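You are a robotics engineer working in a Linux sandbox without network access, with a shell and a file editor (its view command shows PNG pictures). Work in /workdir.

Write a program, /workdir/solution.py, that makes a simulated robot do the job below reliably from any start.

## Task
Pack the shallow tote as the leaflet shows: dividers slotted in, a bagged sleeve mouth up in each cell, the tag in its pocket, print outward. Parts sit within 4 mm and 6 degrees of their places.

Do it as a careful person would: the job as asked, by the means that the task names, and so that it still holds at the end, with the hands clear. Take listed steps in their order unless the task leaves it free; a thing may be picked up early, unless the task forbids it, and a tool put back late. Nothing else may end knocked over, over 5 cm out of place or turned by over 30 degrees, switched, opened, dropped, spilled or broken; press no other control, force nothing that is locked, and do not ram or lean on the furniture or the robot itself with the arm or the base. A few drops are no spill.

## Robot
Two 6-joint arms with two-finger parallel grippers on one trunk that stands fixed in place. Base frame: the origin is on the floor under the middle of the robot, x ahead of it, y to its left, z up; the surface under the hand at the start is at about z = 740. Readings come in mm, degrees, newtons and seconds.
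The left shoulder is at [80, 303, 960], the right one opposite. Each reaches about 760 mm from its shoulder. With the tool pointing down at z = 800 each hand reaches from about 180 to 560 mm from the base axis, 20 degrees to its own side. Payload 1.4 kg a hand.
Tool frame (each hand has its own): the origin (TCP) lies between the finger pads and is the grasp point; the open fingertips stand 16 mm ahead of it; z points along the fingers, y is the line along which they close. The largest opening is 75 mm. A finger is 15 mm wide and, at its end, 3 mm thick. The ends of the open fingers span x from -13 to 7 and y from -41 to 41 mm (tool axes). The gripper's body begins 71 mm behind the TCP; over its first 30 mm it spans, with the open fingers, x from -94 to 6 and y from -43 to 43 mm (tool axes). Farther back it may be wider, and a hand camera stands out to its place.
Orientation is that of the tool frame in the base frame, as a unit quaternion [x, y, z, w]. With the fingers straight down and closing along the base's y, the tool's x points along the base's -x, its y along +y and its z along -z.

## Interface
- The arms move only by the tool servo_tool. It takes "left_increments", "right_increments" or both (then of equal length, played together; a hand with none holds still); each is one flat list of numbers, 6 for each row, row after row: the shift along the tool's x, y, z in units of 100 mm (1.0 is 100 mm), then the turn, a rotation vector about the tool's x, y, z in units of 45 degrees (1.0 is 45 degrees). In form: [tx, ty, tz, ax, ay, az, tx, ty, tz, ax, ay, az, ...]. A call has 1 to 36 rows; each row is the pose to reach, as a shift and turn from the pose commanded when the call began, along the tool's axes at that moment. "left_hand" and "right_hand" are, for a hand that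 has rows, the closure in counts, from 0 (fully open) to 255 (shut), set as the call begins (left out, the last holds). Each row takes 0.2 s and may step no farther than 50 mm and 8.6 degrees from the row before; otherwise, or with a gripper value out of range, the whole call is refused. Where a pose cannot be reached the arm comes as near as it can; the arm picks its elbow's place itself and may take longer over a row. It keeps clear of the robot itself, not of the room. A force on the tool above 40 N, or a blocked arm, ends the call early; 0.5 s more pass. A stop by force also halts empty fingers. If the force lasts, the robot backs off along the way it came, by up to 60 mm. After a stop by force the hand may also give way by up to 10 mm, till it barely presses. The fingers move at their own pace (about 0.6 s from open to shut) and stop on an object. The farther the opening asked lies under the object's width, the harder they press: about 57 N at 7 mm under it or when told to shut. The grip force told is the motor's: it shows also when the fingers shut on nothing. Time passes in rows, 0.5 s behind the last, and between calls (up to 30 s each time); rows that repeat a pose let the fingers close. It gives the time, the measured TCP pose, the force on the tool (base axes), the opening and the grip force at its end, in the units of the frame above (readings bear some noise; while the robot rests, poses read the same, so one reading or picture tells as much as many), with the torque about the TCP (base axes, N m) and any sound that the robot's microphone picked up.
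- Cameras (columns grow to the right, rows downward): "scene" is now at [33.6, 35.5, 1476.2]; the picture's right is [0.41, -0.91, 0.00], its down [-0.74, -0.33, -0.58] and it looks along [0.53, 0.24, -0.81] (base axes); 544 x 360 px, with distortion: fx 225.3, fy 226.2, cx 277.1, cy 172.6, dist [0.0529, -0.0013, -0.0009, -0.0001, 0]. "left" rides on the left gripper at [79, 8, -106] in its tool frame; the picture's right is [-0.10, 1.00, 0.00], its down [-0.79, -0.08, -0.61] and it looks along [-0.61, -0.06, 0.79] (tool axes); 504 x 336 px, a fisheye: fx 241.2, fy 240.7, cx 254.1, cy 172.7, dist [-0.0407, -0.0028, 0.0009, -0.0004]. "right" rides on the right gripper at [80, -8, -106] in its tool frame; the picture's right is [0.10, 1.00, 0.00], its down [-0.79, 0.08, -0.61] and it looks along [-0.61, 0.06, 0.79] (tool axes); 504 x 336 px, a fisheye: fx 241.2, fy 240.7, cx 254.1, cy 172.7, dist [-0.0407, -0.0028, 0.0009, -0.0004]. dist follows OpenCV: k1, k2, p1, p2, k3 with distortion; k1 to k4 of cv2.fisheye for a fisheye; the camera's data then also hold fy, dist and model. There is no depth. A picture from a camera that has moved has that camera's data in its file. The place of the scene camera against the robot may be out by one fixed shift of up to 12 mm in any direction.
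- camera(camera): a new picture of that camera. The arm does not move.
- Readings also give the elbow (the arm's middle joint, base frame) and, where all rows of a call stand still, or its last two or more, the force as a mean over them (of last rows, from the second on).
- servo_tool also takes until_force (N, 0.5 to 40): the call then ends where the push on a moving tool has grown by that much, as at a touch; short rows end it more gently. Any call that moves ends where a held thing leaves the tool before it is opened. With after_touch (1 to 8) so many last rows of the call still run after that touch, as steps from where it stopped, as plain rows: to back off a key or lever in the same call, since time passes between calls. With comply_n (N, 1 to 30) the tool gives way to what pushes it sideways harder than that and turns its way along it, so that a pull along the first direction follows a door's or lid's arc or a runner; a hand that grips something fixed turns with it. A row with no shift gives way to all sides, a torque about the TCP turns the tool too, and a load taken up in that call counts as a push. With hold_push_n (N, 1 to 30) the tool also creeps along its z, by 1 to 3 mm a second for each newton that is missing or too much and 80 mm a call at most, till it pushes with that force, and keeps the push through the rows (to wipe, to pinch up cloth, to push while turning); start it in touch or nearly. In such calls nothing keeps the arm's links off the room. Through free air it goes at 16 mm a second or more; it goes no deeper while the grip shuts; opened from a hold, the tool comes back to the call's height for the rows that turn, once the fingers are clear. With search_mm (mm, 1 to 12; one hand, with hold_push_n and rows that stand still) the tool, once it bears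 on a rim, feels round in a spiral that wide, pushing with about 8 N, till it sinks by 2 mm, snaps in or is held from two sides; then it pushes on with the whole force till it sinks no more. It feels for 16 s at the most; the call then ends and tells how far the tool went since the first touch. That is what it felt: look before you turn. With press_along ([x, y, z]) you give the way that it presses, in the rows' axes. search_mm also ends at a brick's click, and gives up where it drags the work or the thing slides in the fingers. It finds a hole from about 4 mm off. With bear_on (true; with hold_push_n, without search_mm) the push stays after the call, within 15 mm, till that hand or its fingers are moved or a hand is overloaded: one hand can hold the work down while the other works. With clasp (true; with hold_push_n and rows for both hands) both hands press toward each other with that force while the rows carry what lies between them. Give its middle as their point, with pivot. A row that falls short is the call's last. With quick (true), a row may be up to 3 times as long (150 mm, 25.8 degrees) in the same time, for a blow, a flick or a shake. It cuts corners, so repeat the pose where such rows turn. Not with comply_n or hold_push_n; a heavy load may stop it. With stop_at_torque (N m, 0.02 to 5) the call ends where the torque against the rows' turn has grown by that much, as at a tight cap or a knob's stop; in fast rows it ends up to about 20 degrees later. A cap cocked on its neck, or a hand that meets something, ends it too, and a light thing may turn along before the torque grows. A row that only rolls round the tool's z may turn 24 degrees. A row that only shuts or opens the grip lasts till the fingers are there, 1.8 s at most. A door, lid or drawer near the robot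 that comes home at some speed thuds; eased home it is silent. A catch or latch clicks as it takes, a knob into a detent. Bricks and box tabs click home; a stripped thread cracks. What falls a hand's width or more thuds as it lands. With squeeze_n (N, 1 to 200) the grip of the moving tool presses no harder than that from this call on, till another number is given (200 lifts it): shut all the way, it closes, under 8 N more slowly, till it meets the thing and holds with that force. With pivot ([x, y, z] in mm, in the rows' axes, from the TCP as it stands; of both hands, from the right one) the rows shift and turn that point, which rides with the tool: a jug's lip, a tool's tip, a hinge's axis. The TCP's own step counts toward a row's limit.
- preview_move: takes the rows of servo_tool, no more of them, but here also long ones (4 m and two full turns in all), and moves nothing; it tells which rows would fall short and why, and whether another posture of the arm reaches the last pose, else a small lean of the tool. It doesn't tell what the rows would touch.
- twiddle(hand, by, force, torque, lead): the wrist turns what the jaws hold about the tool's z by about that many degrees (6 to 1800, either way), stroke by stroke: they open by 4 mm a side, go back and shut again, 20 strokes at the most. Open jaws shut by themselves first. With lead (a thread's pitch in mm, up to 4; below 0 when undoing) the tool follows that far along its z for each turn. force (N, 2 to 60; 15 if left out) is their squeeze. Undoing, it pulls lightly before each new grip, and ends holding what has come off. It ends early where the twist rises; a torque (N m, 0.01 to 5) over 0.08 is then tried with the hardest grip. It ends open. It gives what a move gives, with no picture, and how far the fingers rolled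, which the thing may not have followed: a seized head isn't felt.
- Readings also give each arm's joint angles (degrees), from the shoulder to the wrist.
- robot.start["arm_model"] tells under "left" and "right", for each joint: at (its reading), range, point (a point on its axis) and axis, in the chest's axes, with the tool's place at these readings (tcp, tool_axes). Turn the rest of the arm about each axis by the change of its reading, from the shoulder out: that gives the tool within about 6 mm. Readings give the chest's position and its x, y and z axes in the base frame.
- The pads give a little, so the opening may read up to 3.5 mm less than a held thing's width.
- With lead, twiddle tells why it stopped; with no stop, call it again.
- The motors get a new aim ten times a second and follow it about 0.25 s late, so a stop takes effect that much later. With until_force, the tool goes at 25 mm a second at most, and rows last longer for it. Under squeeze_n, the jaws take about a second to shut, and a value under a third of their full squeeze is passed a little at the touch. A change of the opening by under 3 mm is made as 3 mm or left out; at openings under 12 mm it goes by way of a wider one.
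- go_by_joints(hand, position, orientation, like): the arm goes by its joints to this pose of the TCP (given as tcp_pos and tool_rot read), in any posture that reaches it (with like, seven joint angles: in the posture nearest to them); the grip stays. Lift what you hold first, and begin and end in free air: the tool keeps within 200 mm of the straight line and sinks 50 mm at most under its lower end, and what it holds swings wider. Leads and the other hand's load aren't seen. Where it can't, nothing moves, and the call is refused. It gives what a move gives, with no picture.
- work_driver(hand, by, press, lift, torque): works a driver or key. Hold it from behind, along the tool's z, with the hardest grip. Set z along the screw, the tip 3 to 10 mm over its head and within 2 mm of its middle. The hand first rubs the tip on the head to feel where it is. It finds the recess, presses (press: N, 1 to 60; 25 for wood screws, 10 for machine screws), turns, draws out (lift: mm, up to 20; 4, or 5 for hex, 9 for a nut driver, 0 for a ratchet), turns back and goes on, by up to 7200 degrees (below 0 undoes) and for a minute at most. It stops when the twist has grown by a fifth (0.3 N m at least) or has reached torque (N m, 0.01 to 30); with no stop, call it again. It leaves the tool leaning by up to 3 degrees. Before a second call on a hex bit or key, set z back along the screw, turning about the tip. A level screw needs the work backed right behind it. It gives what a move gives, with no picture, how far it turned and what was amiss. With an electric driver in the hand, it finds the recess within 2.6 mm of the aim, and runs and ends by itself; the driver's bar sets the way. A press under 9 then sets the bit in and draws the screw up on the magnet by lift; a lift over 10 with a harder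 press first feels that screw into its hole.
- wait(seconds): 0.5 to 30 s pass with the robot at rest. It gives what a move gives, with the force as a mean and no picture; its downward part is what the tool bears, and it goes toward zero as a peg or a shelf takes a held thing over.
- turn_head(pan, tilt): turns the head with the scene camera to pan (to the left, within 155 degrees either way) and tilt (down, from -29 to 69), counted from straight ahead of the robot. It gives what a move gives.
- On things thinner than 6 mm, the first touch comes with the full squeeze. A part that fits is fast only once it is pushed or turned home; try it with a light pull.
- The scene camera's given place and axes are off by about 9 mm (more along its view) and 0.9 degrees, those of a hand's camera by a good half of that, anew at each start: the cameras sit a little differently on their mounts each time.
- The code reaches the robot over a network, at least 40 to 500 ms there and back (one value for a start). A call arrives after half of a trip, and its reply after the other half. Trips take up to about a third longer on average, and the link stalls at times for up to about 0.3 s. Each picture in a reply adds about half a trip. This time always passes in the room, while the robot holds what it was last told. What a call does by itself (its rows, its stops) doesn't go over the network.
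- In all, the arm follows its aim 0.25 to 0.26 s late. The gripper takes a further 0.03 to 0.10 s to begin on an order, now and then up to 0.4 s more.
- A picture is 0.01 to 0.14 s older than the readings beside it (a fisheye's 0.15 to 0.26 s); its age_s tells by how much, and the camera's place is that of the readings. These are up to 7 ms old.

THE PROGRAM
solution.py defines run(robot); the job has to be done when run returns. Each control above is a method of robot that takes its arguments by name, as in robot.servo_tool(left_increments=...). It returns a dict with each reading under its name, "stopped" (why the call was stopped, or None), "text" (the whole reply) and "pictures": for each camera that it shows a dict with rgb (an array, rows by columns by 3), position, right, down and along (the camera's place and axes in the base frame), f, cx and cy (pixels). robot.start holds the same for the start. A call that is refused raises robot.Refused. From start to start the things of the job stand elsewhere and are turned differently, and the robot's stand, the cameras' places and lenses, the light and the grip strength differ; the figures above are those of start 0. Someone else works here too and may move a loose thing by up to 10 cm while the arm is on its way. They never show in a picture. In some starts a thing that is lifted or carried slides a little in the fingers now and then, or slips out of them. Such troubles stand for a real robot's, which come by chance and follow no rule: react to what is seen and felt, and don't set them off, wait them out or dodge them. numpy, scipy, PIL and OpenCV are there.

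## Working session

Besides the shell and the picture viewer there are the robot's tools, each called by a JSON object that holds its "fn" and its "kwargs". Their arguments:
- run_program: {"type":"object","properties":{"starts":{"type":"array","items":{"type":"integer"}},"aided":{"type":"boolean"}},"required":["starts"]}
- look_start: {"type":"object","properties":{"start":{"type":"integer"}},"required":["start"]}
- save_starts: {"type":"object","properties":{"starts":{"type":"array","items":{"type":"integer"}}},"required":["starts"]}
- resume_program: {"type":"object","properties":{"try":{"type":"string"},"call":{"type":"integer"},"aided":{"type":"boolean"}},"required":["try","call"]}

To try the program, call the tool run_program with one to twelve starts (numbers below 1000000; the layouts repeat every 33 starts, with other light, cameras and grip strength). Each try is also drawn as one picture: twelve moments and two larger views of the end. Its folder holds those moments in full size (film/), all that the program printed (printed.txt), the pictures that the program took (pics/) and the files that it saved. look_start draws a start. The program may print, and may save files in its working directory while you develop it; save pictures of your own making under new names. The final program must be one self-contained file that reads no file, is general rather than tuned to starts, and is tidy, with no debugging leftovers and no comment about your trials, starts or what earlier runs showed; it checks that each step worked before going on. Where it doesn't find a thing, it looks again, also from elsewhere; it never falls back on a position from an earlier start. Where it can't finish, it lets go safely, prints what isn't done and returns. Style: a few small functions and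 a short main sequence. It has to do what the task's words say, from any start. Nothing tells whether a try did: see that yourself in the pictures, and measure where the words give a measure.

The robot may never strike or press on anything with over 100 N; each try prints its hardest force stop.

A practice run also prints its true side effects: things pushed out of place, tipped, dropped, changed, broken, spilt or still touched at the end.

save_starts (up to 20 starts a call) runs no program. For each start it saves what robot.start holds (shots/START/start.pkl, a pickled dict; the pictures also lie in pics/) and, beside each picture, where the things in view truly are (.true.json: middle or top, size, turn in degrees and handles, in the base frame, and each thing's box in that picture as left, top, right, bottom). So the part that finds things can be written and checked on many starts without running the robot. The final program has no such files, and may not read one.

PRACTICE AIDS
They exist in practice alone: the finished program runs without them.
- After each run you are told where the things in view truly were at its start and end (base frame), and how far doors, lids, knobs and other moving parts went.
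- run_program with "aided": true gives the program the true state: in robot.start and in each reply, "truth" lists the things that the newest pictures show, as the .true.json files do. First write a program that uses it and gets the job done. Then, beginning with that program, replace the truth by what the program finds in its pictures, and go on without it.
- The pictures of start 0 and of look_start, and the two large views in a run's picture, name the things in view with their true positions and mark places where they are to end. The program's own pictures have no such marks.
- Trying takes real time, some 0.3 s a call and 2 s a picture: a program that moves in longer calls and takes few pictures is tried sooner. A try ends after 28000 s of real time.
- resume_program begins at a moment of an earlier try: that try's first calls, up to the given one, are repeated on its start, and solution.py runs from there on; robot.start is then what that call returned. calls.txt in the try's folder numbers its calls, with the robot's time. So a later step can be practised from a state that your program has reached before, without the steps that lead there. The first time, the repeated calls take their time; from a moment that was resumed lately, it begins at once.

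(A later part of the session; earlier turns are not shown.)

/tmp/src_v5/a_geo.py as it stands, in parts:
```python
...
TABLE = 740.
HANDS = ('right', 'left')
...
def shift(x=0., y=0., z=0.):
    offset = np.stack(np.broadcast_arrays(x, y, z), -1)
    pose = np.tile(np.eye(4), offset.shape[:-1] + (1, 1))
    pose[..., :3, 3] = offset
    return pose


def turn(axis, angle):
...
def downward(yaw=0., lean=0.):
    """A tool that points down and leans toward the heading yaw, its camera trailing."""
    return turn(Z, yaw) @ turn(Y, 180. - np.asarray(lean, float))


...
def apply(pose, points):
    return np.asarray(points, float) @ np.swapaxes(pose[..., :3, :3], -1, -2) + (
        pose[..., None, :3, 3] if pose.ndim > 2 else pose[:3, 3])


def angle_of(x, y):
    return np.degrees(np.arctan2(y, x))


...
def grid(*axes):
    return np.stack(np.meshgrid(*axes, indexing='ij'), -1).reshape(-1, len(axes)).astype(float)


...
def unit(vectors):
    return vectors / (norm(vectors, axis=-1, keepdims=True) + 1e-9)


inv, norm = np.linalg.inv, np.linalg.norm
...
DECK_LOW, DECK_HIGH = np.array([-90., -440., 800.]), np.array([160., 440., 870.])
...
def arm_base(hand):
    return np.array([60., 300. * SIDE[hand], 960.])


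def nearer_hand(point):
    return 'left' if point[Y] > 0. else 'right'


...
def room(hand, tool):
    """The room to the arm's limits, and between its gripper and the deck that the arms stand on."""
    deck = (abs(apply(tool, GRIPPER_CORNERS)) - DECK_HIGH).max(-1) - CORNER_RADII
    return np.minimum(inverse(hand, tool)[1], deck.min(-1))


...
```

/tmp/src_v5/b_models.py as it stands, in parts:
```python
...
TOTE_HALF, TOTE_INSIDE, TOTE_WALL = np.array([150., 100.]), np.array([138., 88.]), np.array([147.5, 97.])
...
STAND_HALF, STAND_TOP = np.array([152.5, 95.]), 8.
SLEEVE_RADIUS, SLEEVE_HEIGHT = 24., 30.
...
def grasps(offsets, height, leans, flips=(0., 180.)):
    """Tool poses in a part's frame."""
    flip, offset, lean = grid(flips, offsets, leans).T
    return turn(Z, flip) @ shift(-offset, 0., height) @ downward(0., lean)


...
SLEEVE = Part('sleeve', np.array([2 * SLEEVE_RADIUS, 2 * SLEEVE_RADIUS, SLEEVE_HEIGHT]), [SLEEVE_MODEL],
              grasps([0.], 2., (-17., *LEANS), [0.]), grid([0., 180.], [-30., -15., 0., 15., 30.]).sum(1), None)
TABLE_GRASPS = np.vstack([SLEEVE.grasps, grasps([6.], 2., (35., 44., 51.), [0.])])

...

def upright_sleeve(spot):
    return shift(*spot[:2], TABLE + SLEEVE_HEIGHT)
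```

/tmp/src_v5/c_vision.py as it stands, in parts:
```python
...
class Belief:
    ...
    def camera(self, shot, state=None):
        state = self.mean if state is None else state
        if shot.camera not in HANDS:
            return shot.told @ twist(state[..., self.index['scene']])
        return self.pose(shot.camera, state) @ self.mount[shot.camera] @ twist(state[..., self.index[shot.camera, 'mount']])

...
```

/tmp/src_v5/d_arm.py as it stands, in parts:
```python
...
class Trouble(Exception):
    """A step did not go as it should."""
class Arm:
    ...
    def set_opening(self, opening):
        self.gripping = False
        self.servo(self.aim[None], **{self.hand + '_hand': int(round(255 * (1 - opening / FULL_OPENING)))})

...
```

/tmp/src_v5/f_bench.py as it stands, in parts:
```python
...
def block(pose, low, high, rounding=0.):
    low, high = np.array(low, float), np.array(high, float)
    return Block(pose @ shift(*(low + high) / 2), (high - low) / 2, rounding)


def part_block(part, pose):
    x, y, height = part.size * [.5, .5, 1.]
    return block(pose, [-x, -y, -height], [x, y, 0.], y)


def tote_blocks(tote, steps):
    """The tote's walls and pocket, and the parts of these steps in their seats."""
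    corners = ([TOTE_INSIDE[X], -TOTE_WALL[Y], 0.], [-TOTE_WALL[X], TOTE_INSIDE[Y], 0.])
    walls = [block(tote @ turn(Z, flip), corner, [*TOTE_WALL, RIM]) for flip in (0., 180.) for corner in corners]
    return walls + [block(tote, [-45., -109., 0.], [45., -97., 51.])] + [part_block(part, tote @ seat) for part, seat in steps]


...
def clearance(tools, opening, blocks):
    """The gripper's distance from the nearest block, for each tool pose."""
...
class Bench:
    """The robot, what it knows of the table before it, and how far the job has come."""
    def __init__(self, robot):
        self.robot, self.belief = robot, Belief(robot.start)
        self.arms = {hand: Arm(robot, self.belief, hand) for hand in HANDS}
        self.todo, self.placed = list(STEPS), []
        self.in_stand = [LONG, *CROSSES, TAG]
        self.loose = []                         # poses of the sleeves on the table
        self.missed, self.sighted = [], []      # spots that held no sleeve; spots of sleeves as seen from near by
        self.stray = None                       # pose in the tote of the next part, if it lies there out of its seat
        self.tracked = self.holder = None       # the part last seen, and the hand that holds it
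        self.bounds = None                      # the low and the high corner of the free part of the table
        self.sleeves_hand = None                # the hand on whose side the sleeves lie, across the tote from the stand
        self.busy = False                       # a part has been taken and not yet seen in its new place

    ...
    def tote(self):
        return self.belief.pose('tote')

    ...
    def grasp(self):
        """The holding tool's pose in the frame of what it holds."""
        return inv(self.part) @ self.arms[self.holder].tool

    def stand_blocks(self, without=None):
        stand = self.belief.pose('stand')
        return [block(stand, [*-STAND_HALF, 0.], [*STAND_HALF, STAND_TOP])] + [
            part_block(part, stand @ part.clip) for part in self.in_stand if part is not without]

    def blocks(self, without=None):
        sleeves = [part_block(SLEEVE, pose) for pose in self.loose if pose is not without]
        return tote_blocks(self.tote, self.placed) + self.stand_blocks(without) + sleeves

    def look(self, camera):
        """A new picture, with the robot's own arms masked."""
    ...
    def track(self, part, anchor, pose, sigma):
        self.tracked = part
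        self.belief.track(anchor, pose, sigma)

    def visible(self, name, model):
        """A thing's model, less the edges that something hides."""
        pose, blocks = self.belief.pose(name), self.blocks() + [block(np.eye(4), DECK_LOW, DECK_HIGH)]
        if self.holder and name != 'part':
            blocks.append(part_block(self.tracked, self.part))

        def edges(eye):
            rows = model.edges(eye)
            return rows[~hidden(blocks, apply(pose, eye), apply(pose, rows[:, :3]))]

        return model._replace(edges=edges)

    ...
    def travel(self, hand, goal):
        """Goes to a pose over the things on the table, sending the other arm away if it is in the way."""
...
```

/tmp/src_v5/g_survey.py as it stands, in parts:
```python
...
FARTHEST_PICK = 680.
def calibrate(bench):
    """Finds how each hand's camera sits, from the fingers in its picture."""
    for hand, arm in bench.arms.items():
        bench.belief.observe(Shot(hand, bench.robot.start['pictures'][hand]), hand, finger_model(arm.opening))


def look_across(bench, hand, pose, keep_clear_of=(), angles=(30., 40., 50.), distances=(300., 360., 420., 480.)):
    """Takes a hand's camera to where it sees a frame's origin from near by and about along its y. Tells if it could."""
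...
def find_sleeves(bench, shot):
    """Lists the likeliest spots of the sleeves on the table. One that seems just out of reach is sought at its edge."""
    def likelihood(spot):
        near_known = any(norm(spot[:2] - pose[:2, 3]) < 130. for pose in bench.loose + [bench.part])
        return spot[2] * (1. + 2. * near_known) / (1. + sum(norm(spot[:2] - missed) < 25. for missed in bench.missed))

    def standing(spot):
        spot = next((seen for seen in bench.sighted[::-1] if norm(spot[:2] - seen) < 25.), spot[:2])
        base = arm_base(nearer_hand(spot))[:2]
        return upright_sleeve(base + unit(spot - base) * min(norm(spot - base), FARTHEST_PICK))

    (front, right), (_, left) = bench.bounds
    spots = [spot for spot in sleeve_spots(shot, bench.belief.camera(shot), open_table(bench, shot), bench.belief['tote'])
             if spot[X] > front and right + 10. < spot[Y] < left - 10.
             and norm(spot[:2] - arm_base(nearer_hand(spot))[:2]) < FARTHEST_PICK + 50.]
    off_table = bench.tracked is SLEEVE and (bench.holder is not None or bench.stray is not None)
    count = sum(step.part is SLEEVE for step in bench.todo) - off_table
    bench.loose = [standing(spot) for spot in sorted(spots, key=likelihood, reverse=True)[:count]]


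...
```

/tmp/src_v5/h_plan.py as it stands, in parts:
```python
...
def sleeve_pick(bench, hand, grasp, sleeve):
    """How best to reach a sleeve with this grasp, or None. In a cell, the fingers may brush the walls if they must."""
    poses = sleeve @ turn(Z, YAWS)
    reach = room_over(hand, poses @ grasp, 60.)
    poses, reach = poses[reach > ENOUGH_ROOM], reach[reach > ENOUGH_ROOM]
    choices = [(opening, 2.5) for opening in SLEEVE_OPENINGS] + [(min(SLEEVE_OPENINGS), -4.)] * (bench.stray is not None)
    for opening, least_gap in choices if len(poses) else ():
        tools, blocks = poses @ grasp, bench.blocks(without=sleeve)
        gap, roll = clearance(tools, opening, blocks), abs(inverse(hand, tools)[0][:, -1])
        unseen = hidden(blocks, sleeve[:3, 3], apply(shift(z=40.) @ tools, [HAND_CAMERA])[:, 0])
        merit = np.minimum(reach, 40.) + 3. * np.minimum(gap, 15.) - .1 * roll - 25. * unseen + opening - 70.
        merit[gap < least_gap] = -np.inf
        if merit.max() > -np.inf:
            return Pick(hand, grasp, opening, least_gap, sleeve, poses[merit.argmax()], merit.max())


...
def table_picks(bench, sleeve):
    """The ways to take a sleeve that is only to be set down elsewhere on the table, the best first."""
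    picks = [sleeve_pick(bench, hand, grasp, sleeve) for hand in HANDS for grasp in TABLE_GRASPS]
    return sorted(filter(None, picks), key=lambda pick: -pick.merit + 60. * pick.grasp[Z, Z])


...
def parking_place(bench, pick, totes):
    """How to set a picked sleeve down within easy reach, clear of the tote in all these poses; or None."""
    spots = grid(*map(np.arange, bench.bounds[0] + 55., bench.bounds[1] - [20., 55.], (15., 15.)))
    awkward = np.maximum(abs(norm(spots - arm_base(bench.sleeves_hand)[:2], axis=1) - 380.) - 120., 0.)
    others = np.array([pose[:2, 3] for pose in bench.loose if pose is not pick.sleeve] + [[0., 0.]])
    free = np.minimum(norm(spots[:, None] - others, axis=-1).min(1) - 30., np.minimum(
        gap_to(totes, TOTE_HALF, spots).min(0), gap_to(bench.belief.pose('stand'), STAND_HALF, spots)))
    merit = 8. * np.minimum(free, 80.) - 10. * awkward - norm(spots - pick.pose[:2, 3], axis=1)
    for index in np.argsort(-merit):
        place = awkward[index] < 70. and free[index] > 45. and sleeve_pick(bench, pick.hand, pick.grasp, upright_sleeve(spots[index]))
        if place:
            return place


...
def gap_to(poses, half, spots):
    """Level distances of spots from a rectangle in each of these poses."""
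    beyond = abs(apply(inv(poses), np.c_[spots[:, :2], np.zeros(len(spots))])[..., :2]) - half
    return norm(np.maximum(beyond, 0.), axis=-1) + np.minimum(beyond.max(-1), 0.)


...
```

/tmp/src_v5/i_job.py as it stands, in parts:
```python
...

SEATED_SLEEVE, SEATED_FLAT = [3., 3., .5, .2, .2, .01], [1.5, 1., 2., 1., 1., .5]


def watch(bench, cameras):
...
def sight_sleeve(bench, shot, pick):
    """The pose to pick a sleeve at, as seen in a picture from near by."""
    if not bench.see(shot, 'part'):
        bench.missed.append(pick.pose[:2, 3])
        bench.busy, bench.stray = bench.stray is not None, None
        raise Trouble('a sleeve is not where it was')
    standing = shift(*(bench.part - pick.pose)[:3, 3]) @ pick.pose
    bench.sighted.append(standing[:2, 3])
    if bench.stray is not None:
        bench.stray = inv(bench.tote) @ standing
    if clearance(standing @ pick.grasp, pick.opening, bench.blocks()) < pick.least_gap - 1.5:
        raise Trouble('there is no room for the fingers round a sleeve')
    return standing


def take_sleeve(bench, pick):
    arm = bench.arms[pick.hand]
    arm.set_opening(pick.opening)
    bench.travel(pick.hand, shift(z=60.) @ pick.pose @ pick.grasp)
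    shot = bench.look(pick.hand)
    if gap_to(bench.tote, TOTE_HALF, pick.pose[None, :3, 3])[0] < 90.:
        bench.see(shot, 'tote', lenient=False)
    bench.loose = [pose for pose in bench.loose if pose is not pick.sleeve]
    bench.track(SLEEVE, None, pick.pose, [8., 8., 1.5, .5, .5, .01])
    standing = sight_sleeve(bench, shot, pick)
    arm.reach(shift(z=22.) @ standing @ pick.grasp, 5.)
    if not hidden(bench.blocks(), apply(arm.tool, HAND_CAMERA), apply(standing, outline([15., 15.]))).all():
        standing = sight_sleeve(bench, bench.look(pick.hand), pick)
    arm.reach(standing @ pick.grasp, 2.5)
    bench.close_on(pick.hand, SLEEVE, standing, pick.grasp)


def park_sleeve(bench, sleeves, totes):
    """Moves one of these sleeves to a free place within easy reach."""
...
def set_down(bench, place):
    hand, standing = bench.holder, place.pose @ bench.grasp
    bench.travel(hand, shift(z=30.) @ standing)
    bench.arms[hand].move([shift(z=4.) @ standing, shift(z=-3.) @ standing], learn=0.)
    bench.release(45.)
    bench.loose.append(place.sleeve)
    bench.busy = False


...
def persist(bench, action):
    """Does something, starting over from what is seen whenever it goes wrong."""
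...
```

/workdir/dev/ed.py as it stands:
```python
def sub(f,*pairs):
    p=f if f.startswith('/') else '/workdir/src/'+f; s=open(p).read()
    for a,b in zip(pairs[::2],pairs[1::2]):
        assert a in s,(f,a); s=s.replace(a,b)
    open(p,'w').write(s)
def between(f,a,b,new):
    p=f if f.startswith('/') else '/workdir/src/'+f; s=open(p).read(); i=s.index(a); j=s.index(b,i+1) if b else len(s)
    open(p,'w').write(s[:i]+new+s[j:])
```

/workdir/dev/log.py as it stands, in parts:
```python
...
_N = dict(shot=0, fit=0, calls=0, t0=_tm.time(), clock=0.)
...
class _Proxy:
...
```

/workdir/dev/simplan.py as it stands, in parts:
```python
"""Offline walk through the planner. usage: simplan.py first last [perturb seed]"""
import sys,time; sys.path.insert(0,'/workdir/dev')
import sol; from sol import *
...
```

```bash
cd /workdir; cat > /tmp/e.py <<'E'
import sys; sys.path.insert(0,'/workdir/dev')
from ed import *
between('b_models.py',"TABLE_GRASPS =","\nStep =",'''

def side_grasps(*leans):
    """Grasps across a sleeve: a lean of 0 comes from beyond its mouth, one of 180 from beyond its foot."""
    height = np.clip(28. * np.cos(np.radians(leans)), -17., 17.) - SLEEVE_HEIGHT / 2
    return shift(-6. * np.sign(leans), 0., height) @ downward(0., leans)


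TABLE_GRASPS = np.vstack([SLEEVE.grasps, side_grasps(35., 44., 51.)])
FALLEN_GRASPS = side_grasps(-129., -110., -90., -65., -39., -20., 20., 35., 51., 70., 90., 115., 141.)
''')
between('b_models.py',"def upright_sleeve",None,'''def upright_sleeve(spot):
    return shift(*spot[:2], TABLE + SLEEVE_HEIGHT)


def tipped_sleeve(spot, heading, tilt):
    """The pose of a sleeve that rests on the table with its mouth tipped toward a heading."""
    height = SLEEVE_RADIUS * np.sin(np.radians(tilt)) + SLEEVE_HEIGHT / 2 * abs(np.cos(np.radians(tilt)))
    return shift(*spot[:2], TABLE + height) @ turn(Z, heading) @ turn(Y, tilt) @ shift(z=SLEEVE_HEIGHT / 2)


def middle_of(sleeve):
    return apply(sleeve, [0., 0., -SLEEVE_HEIGHT / 2])


def is_upright(sleeve):
    return sleeve[Z, Z] > .97
''')
sub('f_bench.py',"return tote_blocks(self.tote, self.placed) + self.stand_blocks(without) + sleeves","return tote_blocks(self.tote, self.placed) + self.stand_blocks(without) + sleeves + FIXTURES",
"self.blocks() + [block(np.eye(4), DECK_LOW, DECK_HIGH)]","self.blocks()",
'''def part_block(''','''FIXTURES = [block(np.eye(4), DECK_LOW, DECK_HIGH), block(np.eye(4), [0., -2000., 0.], [2000., 2000., TABLE - 1.])]


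def part_block(''',
"# spots that held no sleeve; spots of sleeves as seen from near by","# spots that held no sleeve; poses of sleeves as seen from near by")
between('g_survey.py',"    def standing(spot):","    (front, right), (_, left)",'''    def standing(spot):
        pose = next((seen for seen in bench.sighted[::-1] if norm(spot[:2] - middle_of(seen)[:2]) < 25.), upright_sleeve(spot))
        reach = pose[:2, 3] - arm_base(nearer_hand(spot))[:2]
        return shift(*unit(reach) * min(FARTHEST_PICK - norm(reach), 0.)) @ pose

''')
sub('h_plan.py',"- .1 * roll - 25. * unseen + opening - 70.","- .1 * roll - 25. * unseen + opening - 70. - 100. * abs(tools[:, Z, Y])",
"for hand in HANDS for grasp in TABLE_GRASPS]","for hand in HANDS for grasp in (TABLE_GRASPS if is_upright(sleeve) else FALLEN_GRASPS)]",
'''"""How to set a picked sleeve down within easy reach, clear of the tote in all these poses; or None."""''',
'''"""How to set a picked sleeve down within easy reach, clear of the tote in all these poses; or None.

    Where the grasp does not let it stand upright, it is laid on its side for a second grasp.
    """''',
"""    for index in np.argsort(-merit):
        place = awkward[index] < 70. and free[index] > 45. and sleeve_pick(bench, pick.hand, pick.grasp, upright_sleeve(spots[index]))
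        if place:
            return place
""","""    usable, tilt = (awkward < 70.) & (free > 45.), 90. * (pick.grasp[Z, Z] > -.6)
    for spot in spots[usable][np.argsort(-merit[usable])]:
        for heading in angle_of(*spot - arm_base(pick.hand)[:2]) + np.array([90., -90.] if tilt else [0.]):
            if place := sleeve_pick(bench, pick.hand, pick.grasp, tipped_sleeve(spot, heading, tilt)):
                return place
""")
sub('i_job.py',"bench.sighted.append(standing[:2, 3])","bench.sighted.append(standing)",
"bench.track(SLEEVE, None, pick.pose, [8., 8., 1.5, .5, .5, .01])","bench.track(SLEEVE, None, pick.pose, STANDING_SLEEVE if is_upright(pick.pose) else FALLEN_SLEEVE)",
"""SEATED_SLEEVE, SEATED_FLAT = [3., 3., .5, .2, .2, .01], [1.5, 1., 2., 1., 1., .5]
""","""SEATED_SLEEVE, SEATED_FLAT = [3., 3., .5, .2, .2, .01], [1.5, 1., 2., 1., 1., .5]
STANDING_SLEEVE, FALLEN_SLEEVE = [8., 8., 1.5, .5, .5, .01], [6., 6., 6., 3., 3., .01]
""",
"""    bench.loose.append(place.sleeve)
""","""    bench.loose.append(place.sleeve)
    bench.sighted.append(place.sleeve)
""")
E
python /tmp/e.py; cat > dev/tip.py <<'E'
import pickle as _p
_data=[]
def _tip(bench, sleeve, leans, tilt):
    picks=[sleeve_pick(bench,h,g,sleeve) for h in HANDS for g in side_grasps(*leans)]
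    for pick in sorted(filter(None,picks),key=lambda p:-p.merit):
        spots = grid(*map(np.arange, bench.bounds[0] + 55., bench.bounds[1] - [20., 55.], (15., 15.)))
        awkward = np.maximum(abs(norm(spots - arm_base(pick.hand)[:2], axis=1) - 380.) - 80., 0.)
        others = np.array([pose[:2, 3] for pose in bench.loose if pose is not pick.sleeve] + [[0., 0.]])
        free = np.minimum(norm(spots[:, None] - others, axis=-1).min(1) - 30., np.minimum(gap_to(bench.tote, TOTE_HALF, spots), gap_to(bench.belief.pose('stand'), STAND_HALF, spots)))
        merit = 8. * np.minimum(free, 80.) - 10. * awkward - norm(spots - pick.pose[:2, 3], axis=1)
        for spot in spots[np.argsort(-merit)][:40]:
            for heading in angle_of(*spot - arm_base(pick.hand)[:2]) + np.array([90., -90.]):
                place=sleeve_pick(bench,pick.hand,pick.grasp,tipped_sleeve(spot,heading,tilt))
                if place:
                    take_sleeve(bench,pick); set_down(bench,place); return place.sleeve
    raise Trouble('cannot tip')
def _views(bench, sleeve, tag, n=4):
    rng=np.random.default_rng(len(_data)); c=middle_of(sleeve); k=0
    for _ in range(200):
        hand=nearer_hand(c)
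        if k<n-1: tool=shift(z=60.)@upright_sleeve(c+rng.normal(size=3)*6)@turn(Z,rng.uniform(0,360))@SLEEVE.grasps[rng.integers(len(SLEEVE.grasps))]
        else:
            if look_across(bench, hand, shift(*c) @ turn(X, 90.), (), (10., 20., 30., 40.), (200.,235., 270., 320., 400.)): tool=None
            else: return
        if tool is not None:
            if room(hand,tool)<15 or clearance(tool,70.,bench.blocks())<10: continue
            if bench.arms[hand].opening<65: bench.arms[hand].set_opening(70.)
            bench.travel(hand,tool)
        shot=bench.look(hand); _data.append(dict(tag=tag,picture=shot.picture,cam=hand,clear=np.packbits(shot.clear>.5),camera=bench.belief.camera(shot),pose=sleeve,truth=_N['last'],tote=bench.tote,
            belief=copy.deepcopy(bench.belief.__dict__),loose=list(bench.loose)))
        k+=1
        if k==n: return
def _sight(bench, shot, pick):
    if is_upright(pick.pose): return _sight0(bench,shot,pick)
    return pick.pose
_sight0=sight_sleeve; sight_sleeve=_sight
def run(robot):
    robot=_Proxy(robot); bench=Bench(robot); calibrate(bench); persist(bench,survey)
    try:
        for s in sorted(bench.loose,key=lambda p:abs(norm(p[:2,3]-arm_base('left')[:2])-380))[:2]:
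            s=_tip(bench,s,(51.,-39.),90.); _views(bench,s,'lying',6); print('lying',[(t['centre'],t['tilt']) for t in _N['last'] if t['tilt']>5],middle_of(s).round())
            s=_tip(bench,s,(141.,-129.),180.); _views(bench,s,'inverted',6); print('inverted',[(t['centre'],t['tilt']) for t in _N['last'] if t['tilt']>5],middle_of(s).round())
            for _ in range(2):
                park_sleeve(bench,[s],bench.tote[None]); s=bench.loose[-1]
            _views(bench,s,'upright',4); print('upright',[(t['centre'],t['tilt']) for t in _N['last'] if t['tilt']>5],middle_of(s).round(),s[Z,Z])
    except Trouble as t: print('trouble',t)
    finally: _p.dump(_data,open('views.pkl','wb'))
E
python dev/build.py log.py tip.py; python dev/simplan.py 0 4
```

```text
0 Pl0 Dl16(-120,-60,112) f f f f s s s s s s s RPl44 s f 3s
1 f f f f s s s s s s s s f 1s
2 Dr2(-15,-15,8) f f f Pl0 Dl11(-30,60,-75) f s s s s s s RPl51 s RPl51 s f 3s
3 F Pl0 Dr4(-30,-30,22) f f f s s s s s s s RPl35 s f 3s
```

{"fn": "run_program", "kwargs": {"starts": [0,9,13], "aided": true}}

```text
start 0: the program ran to its end; ended at 65 s after 30 calls; force stops 0; side effects: none; picture: runs/024_start0/film.png
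truly, at the start (base frame, mm): shallow blue tote middle [538.0, 149.0, 770.0], turned 170.0 degrees; long divider middle [503.0, -108.0, 768.0], turned 8.0 degrees; cross divider middle [559.0, -148.0, 768.0], turned 8.0 degrees; cross divider middle [565.0, -196.0, 768.0], turned 8.0 degrees; cross divider middle [572.0, -243.0, 768.0], turned 8.0 degrees; green tote tag middle [403.0, -229.0, 783.0], turned -82.0 degrees; small bagged sleeve middle [574.0, 343.0, 755.0], turned 9.0 degrees; small bagged sleeve middle [411.0, 347.0, 755.0], turned 87.0 degrees; small bagged sleeve middle [525.0, 475.0, 755.0], turned -41.0 degrees; small bagged sleeve middle [335.0, 460.0, 755.0], turned 125.0 degrees; small bagged sleeve middle [419.0, 482.0, 755.0], turned 146.0 degrees; small bagged sleeve middle [649.0, 459.0, 755.0], turned 60.0 degrees; small bagged sleeve middle [530.0, 586.0, 755.0], turned 17.0 degrees; small bagged sleeve middle [322.0, 224.0, 755.0], turned -52.0 degrees; divider stand middle [510.0, -179.0, 753.0], turned -82.0 degrees
truly, at the end (base frame, mm): shallow blue tote middle [538.0, 149.0, 770.0], turned 170.0 degrees; long divider middle [503.0, -108.0, 768.0], turned 8.0 degrees; cross divider middle [559.0, -148.0, 768.0], turned 8.0 degrees; cross divider middle [565.0, -196.0, 768.0], turned 8.0 degrees; cross divider middle [572.0, -243.0, 768.0], turned 8.0 degrees; green tote tag middle [403.0, -229.0, 783.0], turned -82.0 degrees; small bagged sleeve middle [574.0, 343.0, 755.0], turned 9.0 degrees; small bagged sleeve middle [428.0, 345.0, 764.0], turned -173.0 degrees; small bagged sleeve middle [525.0, 475.0, 755.0], turned -41.0 degrees; small bagged sleeve middle [335.0, 460.0, 755.0], turned 125.0 degrees; small bagged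 sleeve middle [418.0, 483.0, 755.0], turned 146.0 degrees; small bagged sleeve middle [530.0, 586.0, 755.0], turned 17.0 degrees; small bagged sleeve middle [322.0, 224.0, 755.0], turned -52.0 degrees; yellow grease tin middle [415.0, -745.0, 755.0], turned -100.0 degrees; blue bearing box middle [370.0, -840.0, 751.0], turned -84.0 degrees
lying [([428.0, 345.0, 764.0], 90)] [421 348 764]
trouble cannot tip

start 9: the program ran to its end; ended at 385 s after 168 calls; force stops 0; side effects: none; picture: runs/024_start9/film.png
truly, at the start (base frame, mm): shallow blue tote middle [411.0, -116.0, 770.0], turned -93.0 degrees; long divider middle [413.0, -316.0, 768.0], turned 2.0 degrees; cross divider middle [465.0, -362.0, 768.0], turned 2.0 degrees; cross divider middle [466.0, -410.0, 768.0], turned 2.0 degrees; cross divider middle [468.0, -458.0, 768.0], turned 2.0 degrees; green tote tag middle [302.0, -427.0, 783.0], turned -88.0 degrees; small bagged sleeve middle [446.0, 437.0, 755.0], turned 46.0 degrees; small bagged sleeve middle [232.0, 15.0, 755.0], turned 171.0 degrees; small bagged sleeve middle [275.0, 240.0, 755.0], turned 71.0 degrees; small bagged sleeve middle [366.0, 123.0, 755.0], turned -157.0 degrees; small bagged sleeve middle [357.0, 279.0, 755.0], turned 127.0 degrees; small bagged sleeve middle [469.0, 276.0, 755.0], turned 176.0 degrees; small bagged sleeve middle [540.0, 89.0, 755.0], turned 72.0 degrees; small bagged sleeve middle [258.0, 93.0, 755.0], turned -69.0 degrees; divider stand middle [413.0, -388.0, 753.0], turned -88.0 degrees
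truly, at the end (base frame, mm): shallow blue tote middle [411.0, -116.0, 770.0], turned -93.0 degrees; long divider middle [413.0, -316.0, 768.0], turned 2.0 degrees; cross divider middle [465.0, -362.0, 768.0], turned 2.0 degrees; cross divider middle [466.0, -410.0, 768.0], turned 2.0 degrees; cross divider middle [468.0, -458.0, 768.0], turned 2.0 degrees; green tote tag middle [302.0, -427.0, 783.0], turned -88.0 degrees; small bagged sleeve middle [440.0, 450.0, 755.0], turned 48.0 degrees; small bagged sleeve middle [232.0, 15.0, 755.0], turned 171.0 degrees; small bagged sleeve middle [275.0, 240.0, 755.0], turned 71.0 degrees; small bagged sleeve middle [366.0, 123.0, 755.0], turned -157.0 degrees; small bagged sleeve middle [357.0, 279.0, 755.0], turned 127.0 degrees; small bagged sleeve middle [473.0, 267.0, 755.0], turned -139.0 degrees; small bagged sleeve middle [540.0, 89.0, 755.0], turned 72.0 degrees; small bagged sleeve middle [258.0, 93.0, 755.0], turned -69.0 degrees; divider stand middle [413.0, -388.0, 753.0], turned -88.0 degrees
lying [([480.0, 277.0, 764.0], 90)] [477 277 764]
inverted [([470.0, 253.0, 755.0], 180)] [477 262 755]
upright [] [477 277 755] 1.0
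lying [([448.0, 437.0, 764.0], 90)] [447 442 764]
inverted [([437.0, 447.0, 755.0], 180)] [447 457 755]
upright [] [447 457 755] 1.0

start 13: the program ran to its end; ended at 88 s after 38 calls; force stops 0; side effects: cell sleeve0 is still touched; picture: runs/024_start13/film.png
truly, at the start (base frame, mm): shallow blue tote middle [513.0, -11.0, 770.0], turned 65.0 degrees; long divider middle [467.0, -247.0, 768.0], turned -1.0 degrees; cross divider middle [516.0, -296.0, 768.0], turned -1.0 degrees; cross divider middle [516.0, -344.0, 768.0], turned -1.0 degrees; cross divider middle [515.0, -392.0, 768.0], turned -1.0 degrees; green tote tag middle [351.0, -353.0, 783.0], turned -91.0 degrees; small bagged sleeve middle [396.0, 260.0, 755.0], turned 1.0 degrees; small bagged sleeve middle [433.0, 373.0, 755.0], turned 151.0 degrees; small bagged sleeve middle [310.0, 193.0, 755.0], turned -101.0 degrees; small bagged sleeve middle [323.0, 308.0, 755.0], turned -163.0 degrees; small bagged sleeve middle [658.0, 264.0, 755.0], turned 100.0 degrees; small bagged sleeve middle [479.0, 243.0, 755.0], turned -77.0 degrees; small bagged sleeve middle [572.0, 216.0, 755.0], turned 0.0 degrees; small bagged sleeve middle [633.0, 367.0, 755.0], turned 64.0 degrees; divider stand middle [464.0, -319.0, 753.0], turned -91.0 degrees
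truly, at the end (base frame, mm): shallow blue tote middle [513.0, -11.0, 770.0], turned 65.0 degrees; long divider middle [467.0, -247.0, 768.0], turned -1.0 degrees; cross divider middle [516.0, -296.0, 768.0], turned -1.0 degrees; cross divider middle [516.0, -344.0, 768.0], turned -1.0 degrees; cross divider middle [515.0, -392.0, 768.0], turned -1.0 degrees; green tote tag middle [351.0, -353.0, 783.0], turned -91.0 degrees; small bagged sleeve middle [396.0, 260.0, 755.0], turned 1.0 degrees; small bagged sleeve middle [424.0, 383.0, 764.0], turned -167.0 degrees; small bagged sleeve middle [310.0, 193.0, 755.0], turned -101.0 degrees; small bagged sleeve middle [323.0, 308.0, 755.0], turned -163.0 degrees; small bagged sleeve middle [658.0, 264.0, 755.0], turned 100.0 degrees; small bagged sleeve middle [479.0, 243.0, 755.0], turned -77.0 degrees; small bagged sleeve middle [572.0, 216.0, 755.0], turned 0.0 degrees; small bagged sleeve middle [633.0, 367.0, 755.0], turned 64.0 degrees
lying [([424.0, 383.0, 764.0], 90)] [425 387 764]
t88 step 0 take_sleeve something is in the way of the left hand
trouble something is in the way of the left hand
```

```bash
cd /workdir; ls; wc -l src/*; diff -r src dev/src_v5 | head -300
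```

```text
dev
pics
runs
shots
solution.py
src
start0
  156 src/a_geo.py
  210 src/b_models.py
  251 src/c_vision.py
  141 src/d_arm.py
  101 src/e_find.py
  205 src/f_bench.py
  162 src/g_survey.py
  200 src/h_plan.py
  306 src/i_job.py
 1732 total
diff -r src/b_models.py dev/src_v5/b_models.py
177,186c177
< 
< 
< def side_grasps(*leans):
<     """Grasps across a sleeve: a lean of 0 comes from beyond its mouth, one of 180 from beyond its foot."""
<     height = np.clip(28. * np.cos(np.radians(leans)), -17., 17.) - SLEEVE_HEIGHT / 2
<     return shift(-6. * np.sign(leans), 0., height) @ downward(0., leans)
< 
< 
< TABLE_GRASPS = np.vstack([SLEEVE.grasps, side_grasps(35., 44., 51.)])
< FALLEN_GRASPS = side_grasps(-129., -110., -90., -65., -39., -20., 20., 35., 51., 70., 90., 115., 141.)
---
> TABLE_GRASPS = np.vstack([SLEEVE.grasps, grasps([6.], 2., (35., 44., 51.), [0.])])
197,210d187
< 
< 
< def tipped_sleeve(spot, heading, tilt):
<     """The pose of a sleeve that rests on the table with its mouth tipped toward a heading."""
<     height = SLEEVE_RADIUS * np.sin(np.radians(tilt)) + SLEEVE_HEIGHT / 2 * abs(np.cos(np.radians(tilt)))
<     return shift(*spot[:2], TABLE + height) @ turn(Z, heading) @ turn(Y, tilt) @ shift(z=SLEEVE_HEIGHT / 2)
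< 
< 
< def middle_of(sleeve):
<     return apply(sleeve, [0., 0., -SLEEVE_HEIGHT / 2])
< 
< 
< def is_upright(sleeve):
<     return sleeve[Z, Z] > .97
diff -r src/f_bench.py dev/src_v5/f_bench.py
14,16d13
< FIXTURES = [block(np.eye(4), DECK_LOW, DECK_HIGH), block(np.eye(4), [0., -2000., 0.], [2000., 2000., TABLE - 1.])]
< 
< 
93c90
<         self.missed, self.sighted = [], []      # spots that held no sleeve; poses of sleeves as seen from near by
---
>         self.missed, self.sighted = [], []      # spots that held no sleeve; spots of sleeves as seen from near by
120c117
<         return tote_blocks(self.tote, self.placed) + self.stand_blocks(without) + sleeves + FIXTURES
---
>         return tote_blocks(self.tote, self.placed) + self.stand_blocks(without) + sleeves
139c136
<         pose, blocks = self.belief.pose(name), self.blocks()
---
>         pose, blocks = self.belief.pose(name), self.blocks() + [block(np.eye(4), DECK_LOW, DECK_HIGH)]
diff -r src/g_survey.py dev/src_v5/g_survey.py
126,128c126,128
<         pose = next((seen for seen in bench.sighted[::-1] if norm(spot[:2] - middle_of(seen)[:2]) < 25.), upright_sleeve(spot))
<         reach = pose[:2, 3] - arm_base(nearer_hand(spot))[:2]
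<         return shift(*unit(reach) * min(FARTHEST_PICK - norm(reach), 0.)) @ pose
---
>         spot = next((seen for seen in bench.sighted[::-1] if norm(spot[:2] - seen) < 25.), spot[:2])
>         base = arm_base(nearer_hand(spot))[:2]
>         return upright_sleeve(base + unit(spot - base) * min(norm(spot - base), FARTHEST_PICK))
diff -r src/h_plan.py dev/src_v5/h_plan.py
66c66
<         merit = np.minimum(reach, 40.) + 3. * np.minimum(gap, 15.) - .1 * roll - 25. * unseen + opening - 70. - 100. * abs(tools[:, Z, Y])
---
>         merit = np.minimum(reach, 40.) + 3. * np.minimum(gap, 15.) - .1 * roll - 25. * unseen + opening - 70.
91c91
<     picks = [sleeve_pick(bench, hand, grasp, sleeve) for hand in HANDS for grasp in (TABLE_GRASPS if is_upright(sleeve) else FALLEN_GRASPS)]
---
>     picks = [sleeve_pick(bench, hand, grasp, sleeve) for hand in HANDS for grasp in TABLE_GRASPS]
104,107c104
<     """How to set a picked sleeve down within easy reach, clear of the tote in all these poses; or None.
< 
<     Where the grasp does not let it stand upright, it is laid on its side for a second grasp.
<     """
---
>     """How to set a picked sleeve down within easy reach, clear of the tote in all these poses; or None."""
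114,118c111,114
<     usable, tilt = (awkward < 70.) & (free > 45.), 90. * (pick.grasp[Z, Z] > -.6)
<     for spot in spots[usable][np.argsort(-merit[usable])]:
<         for heading in angle_of(*spot - arm_base(pick.hand)[:2]) + np.array([90., -90.] if tilt else [0.]):
<             if place := sleeve_pick(bench, pick.hand, pick.grasp, tipped_sleeve(spot, heading, tilt)):
<                 return place
---
>     for index in np.argsort(-merit):
>         place = awkward[index] < 70. and free[index] > 45. and sleeve_pick(bench, pick.hand, pick.grasp, upright_sleeve(spots[index]))
>         if place:
>             return place
diff -r src/i_job.py dev/src_v5/i_job.py
6d5
< STANDING_SLEEVE, FALLEN_SLEEVE = [8., 8., 1.5, .5, .5, .01], [6., 6., 6., 3., 3., .01]
119c118
<     bench.sighted.append(standing)
---
>     bench.sighted.append(standing[:2, 3])
135c134
<     bench.track(SLEEVE, None, pick.pose, STANDING_SLEEVE if is_upright(pick.pose) else FALLEN_SLEEVE)
---
>     bench.track(SLEEVE, None, pick.pose, [8., 8., 1.5, .5, .5, .01])
161d159
<     bench.sighted.append(place.sleeve)
```

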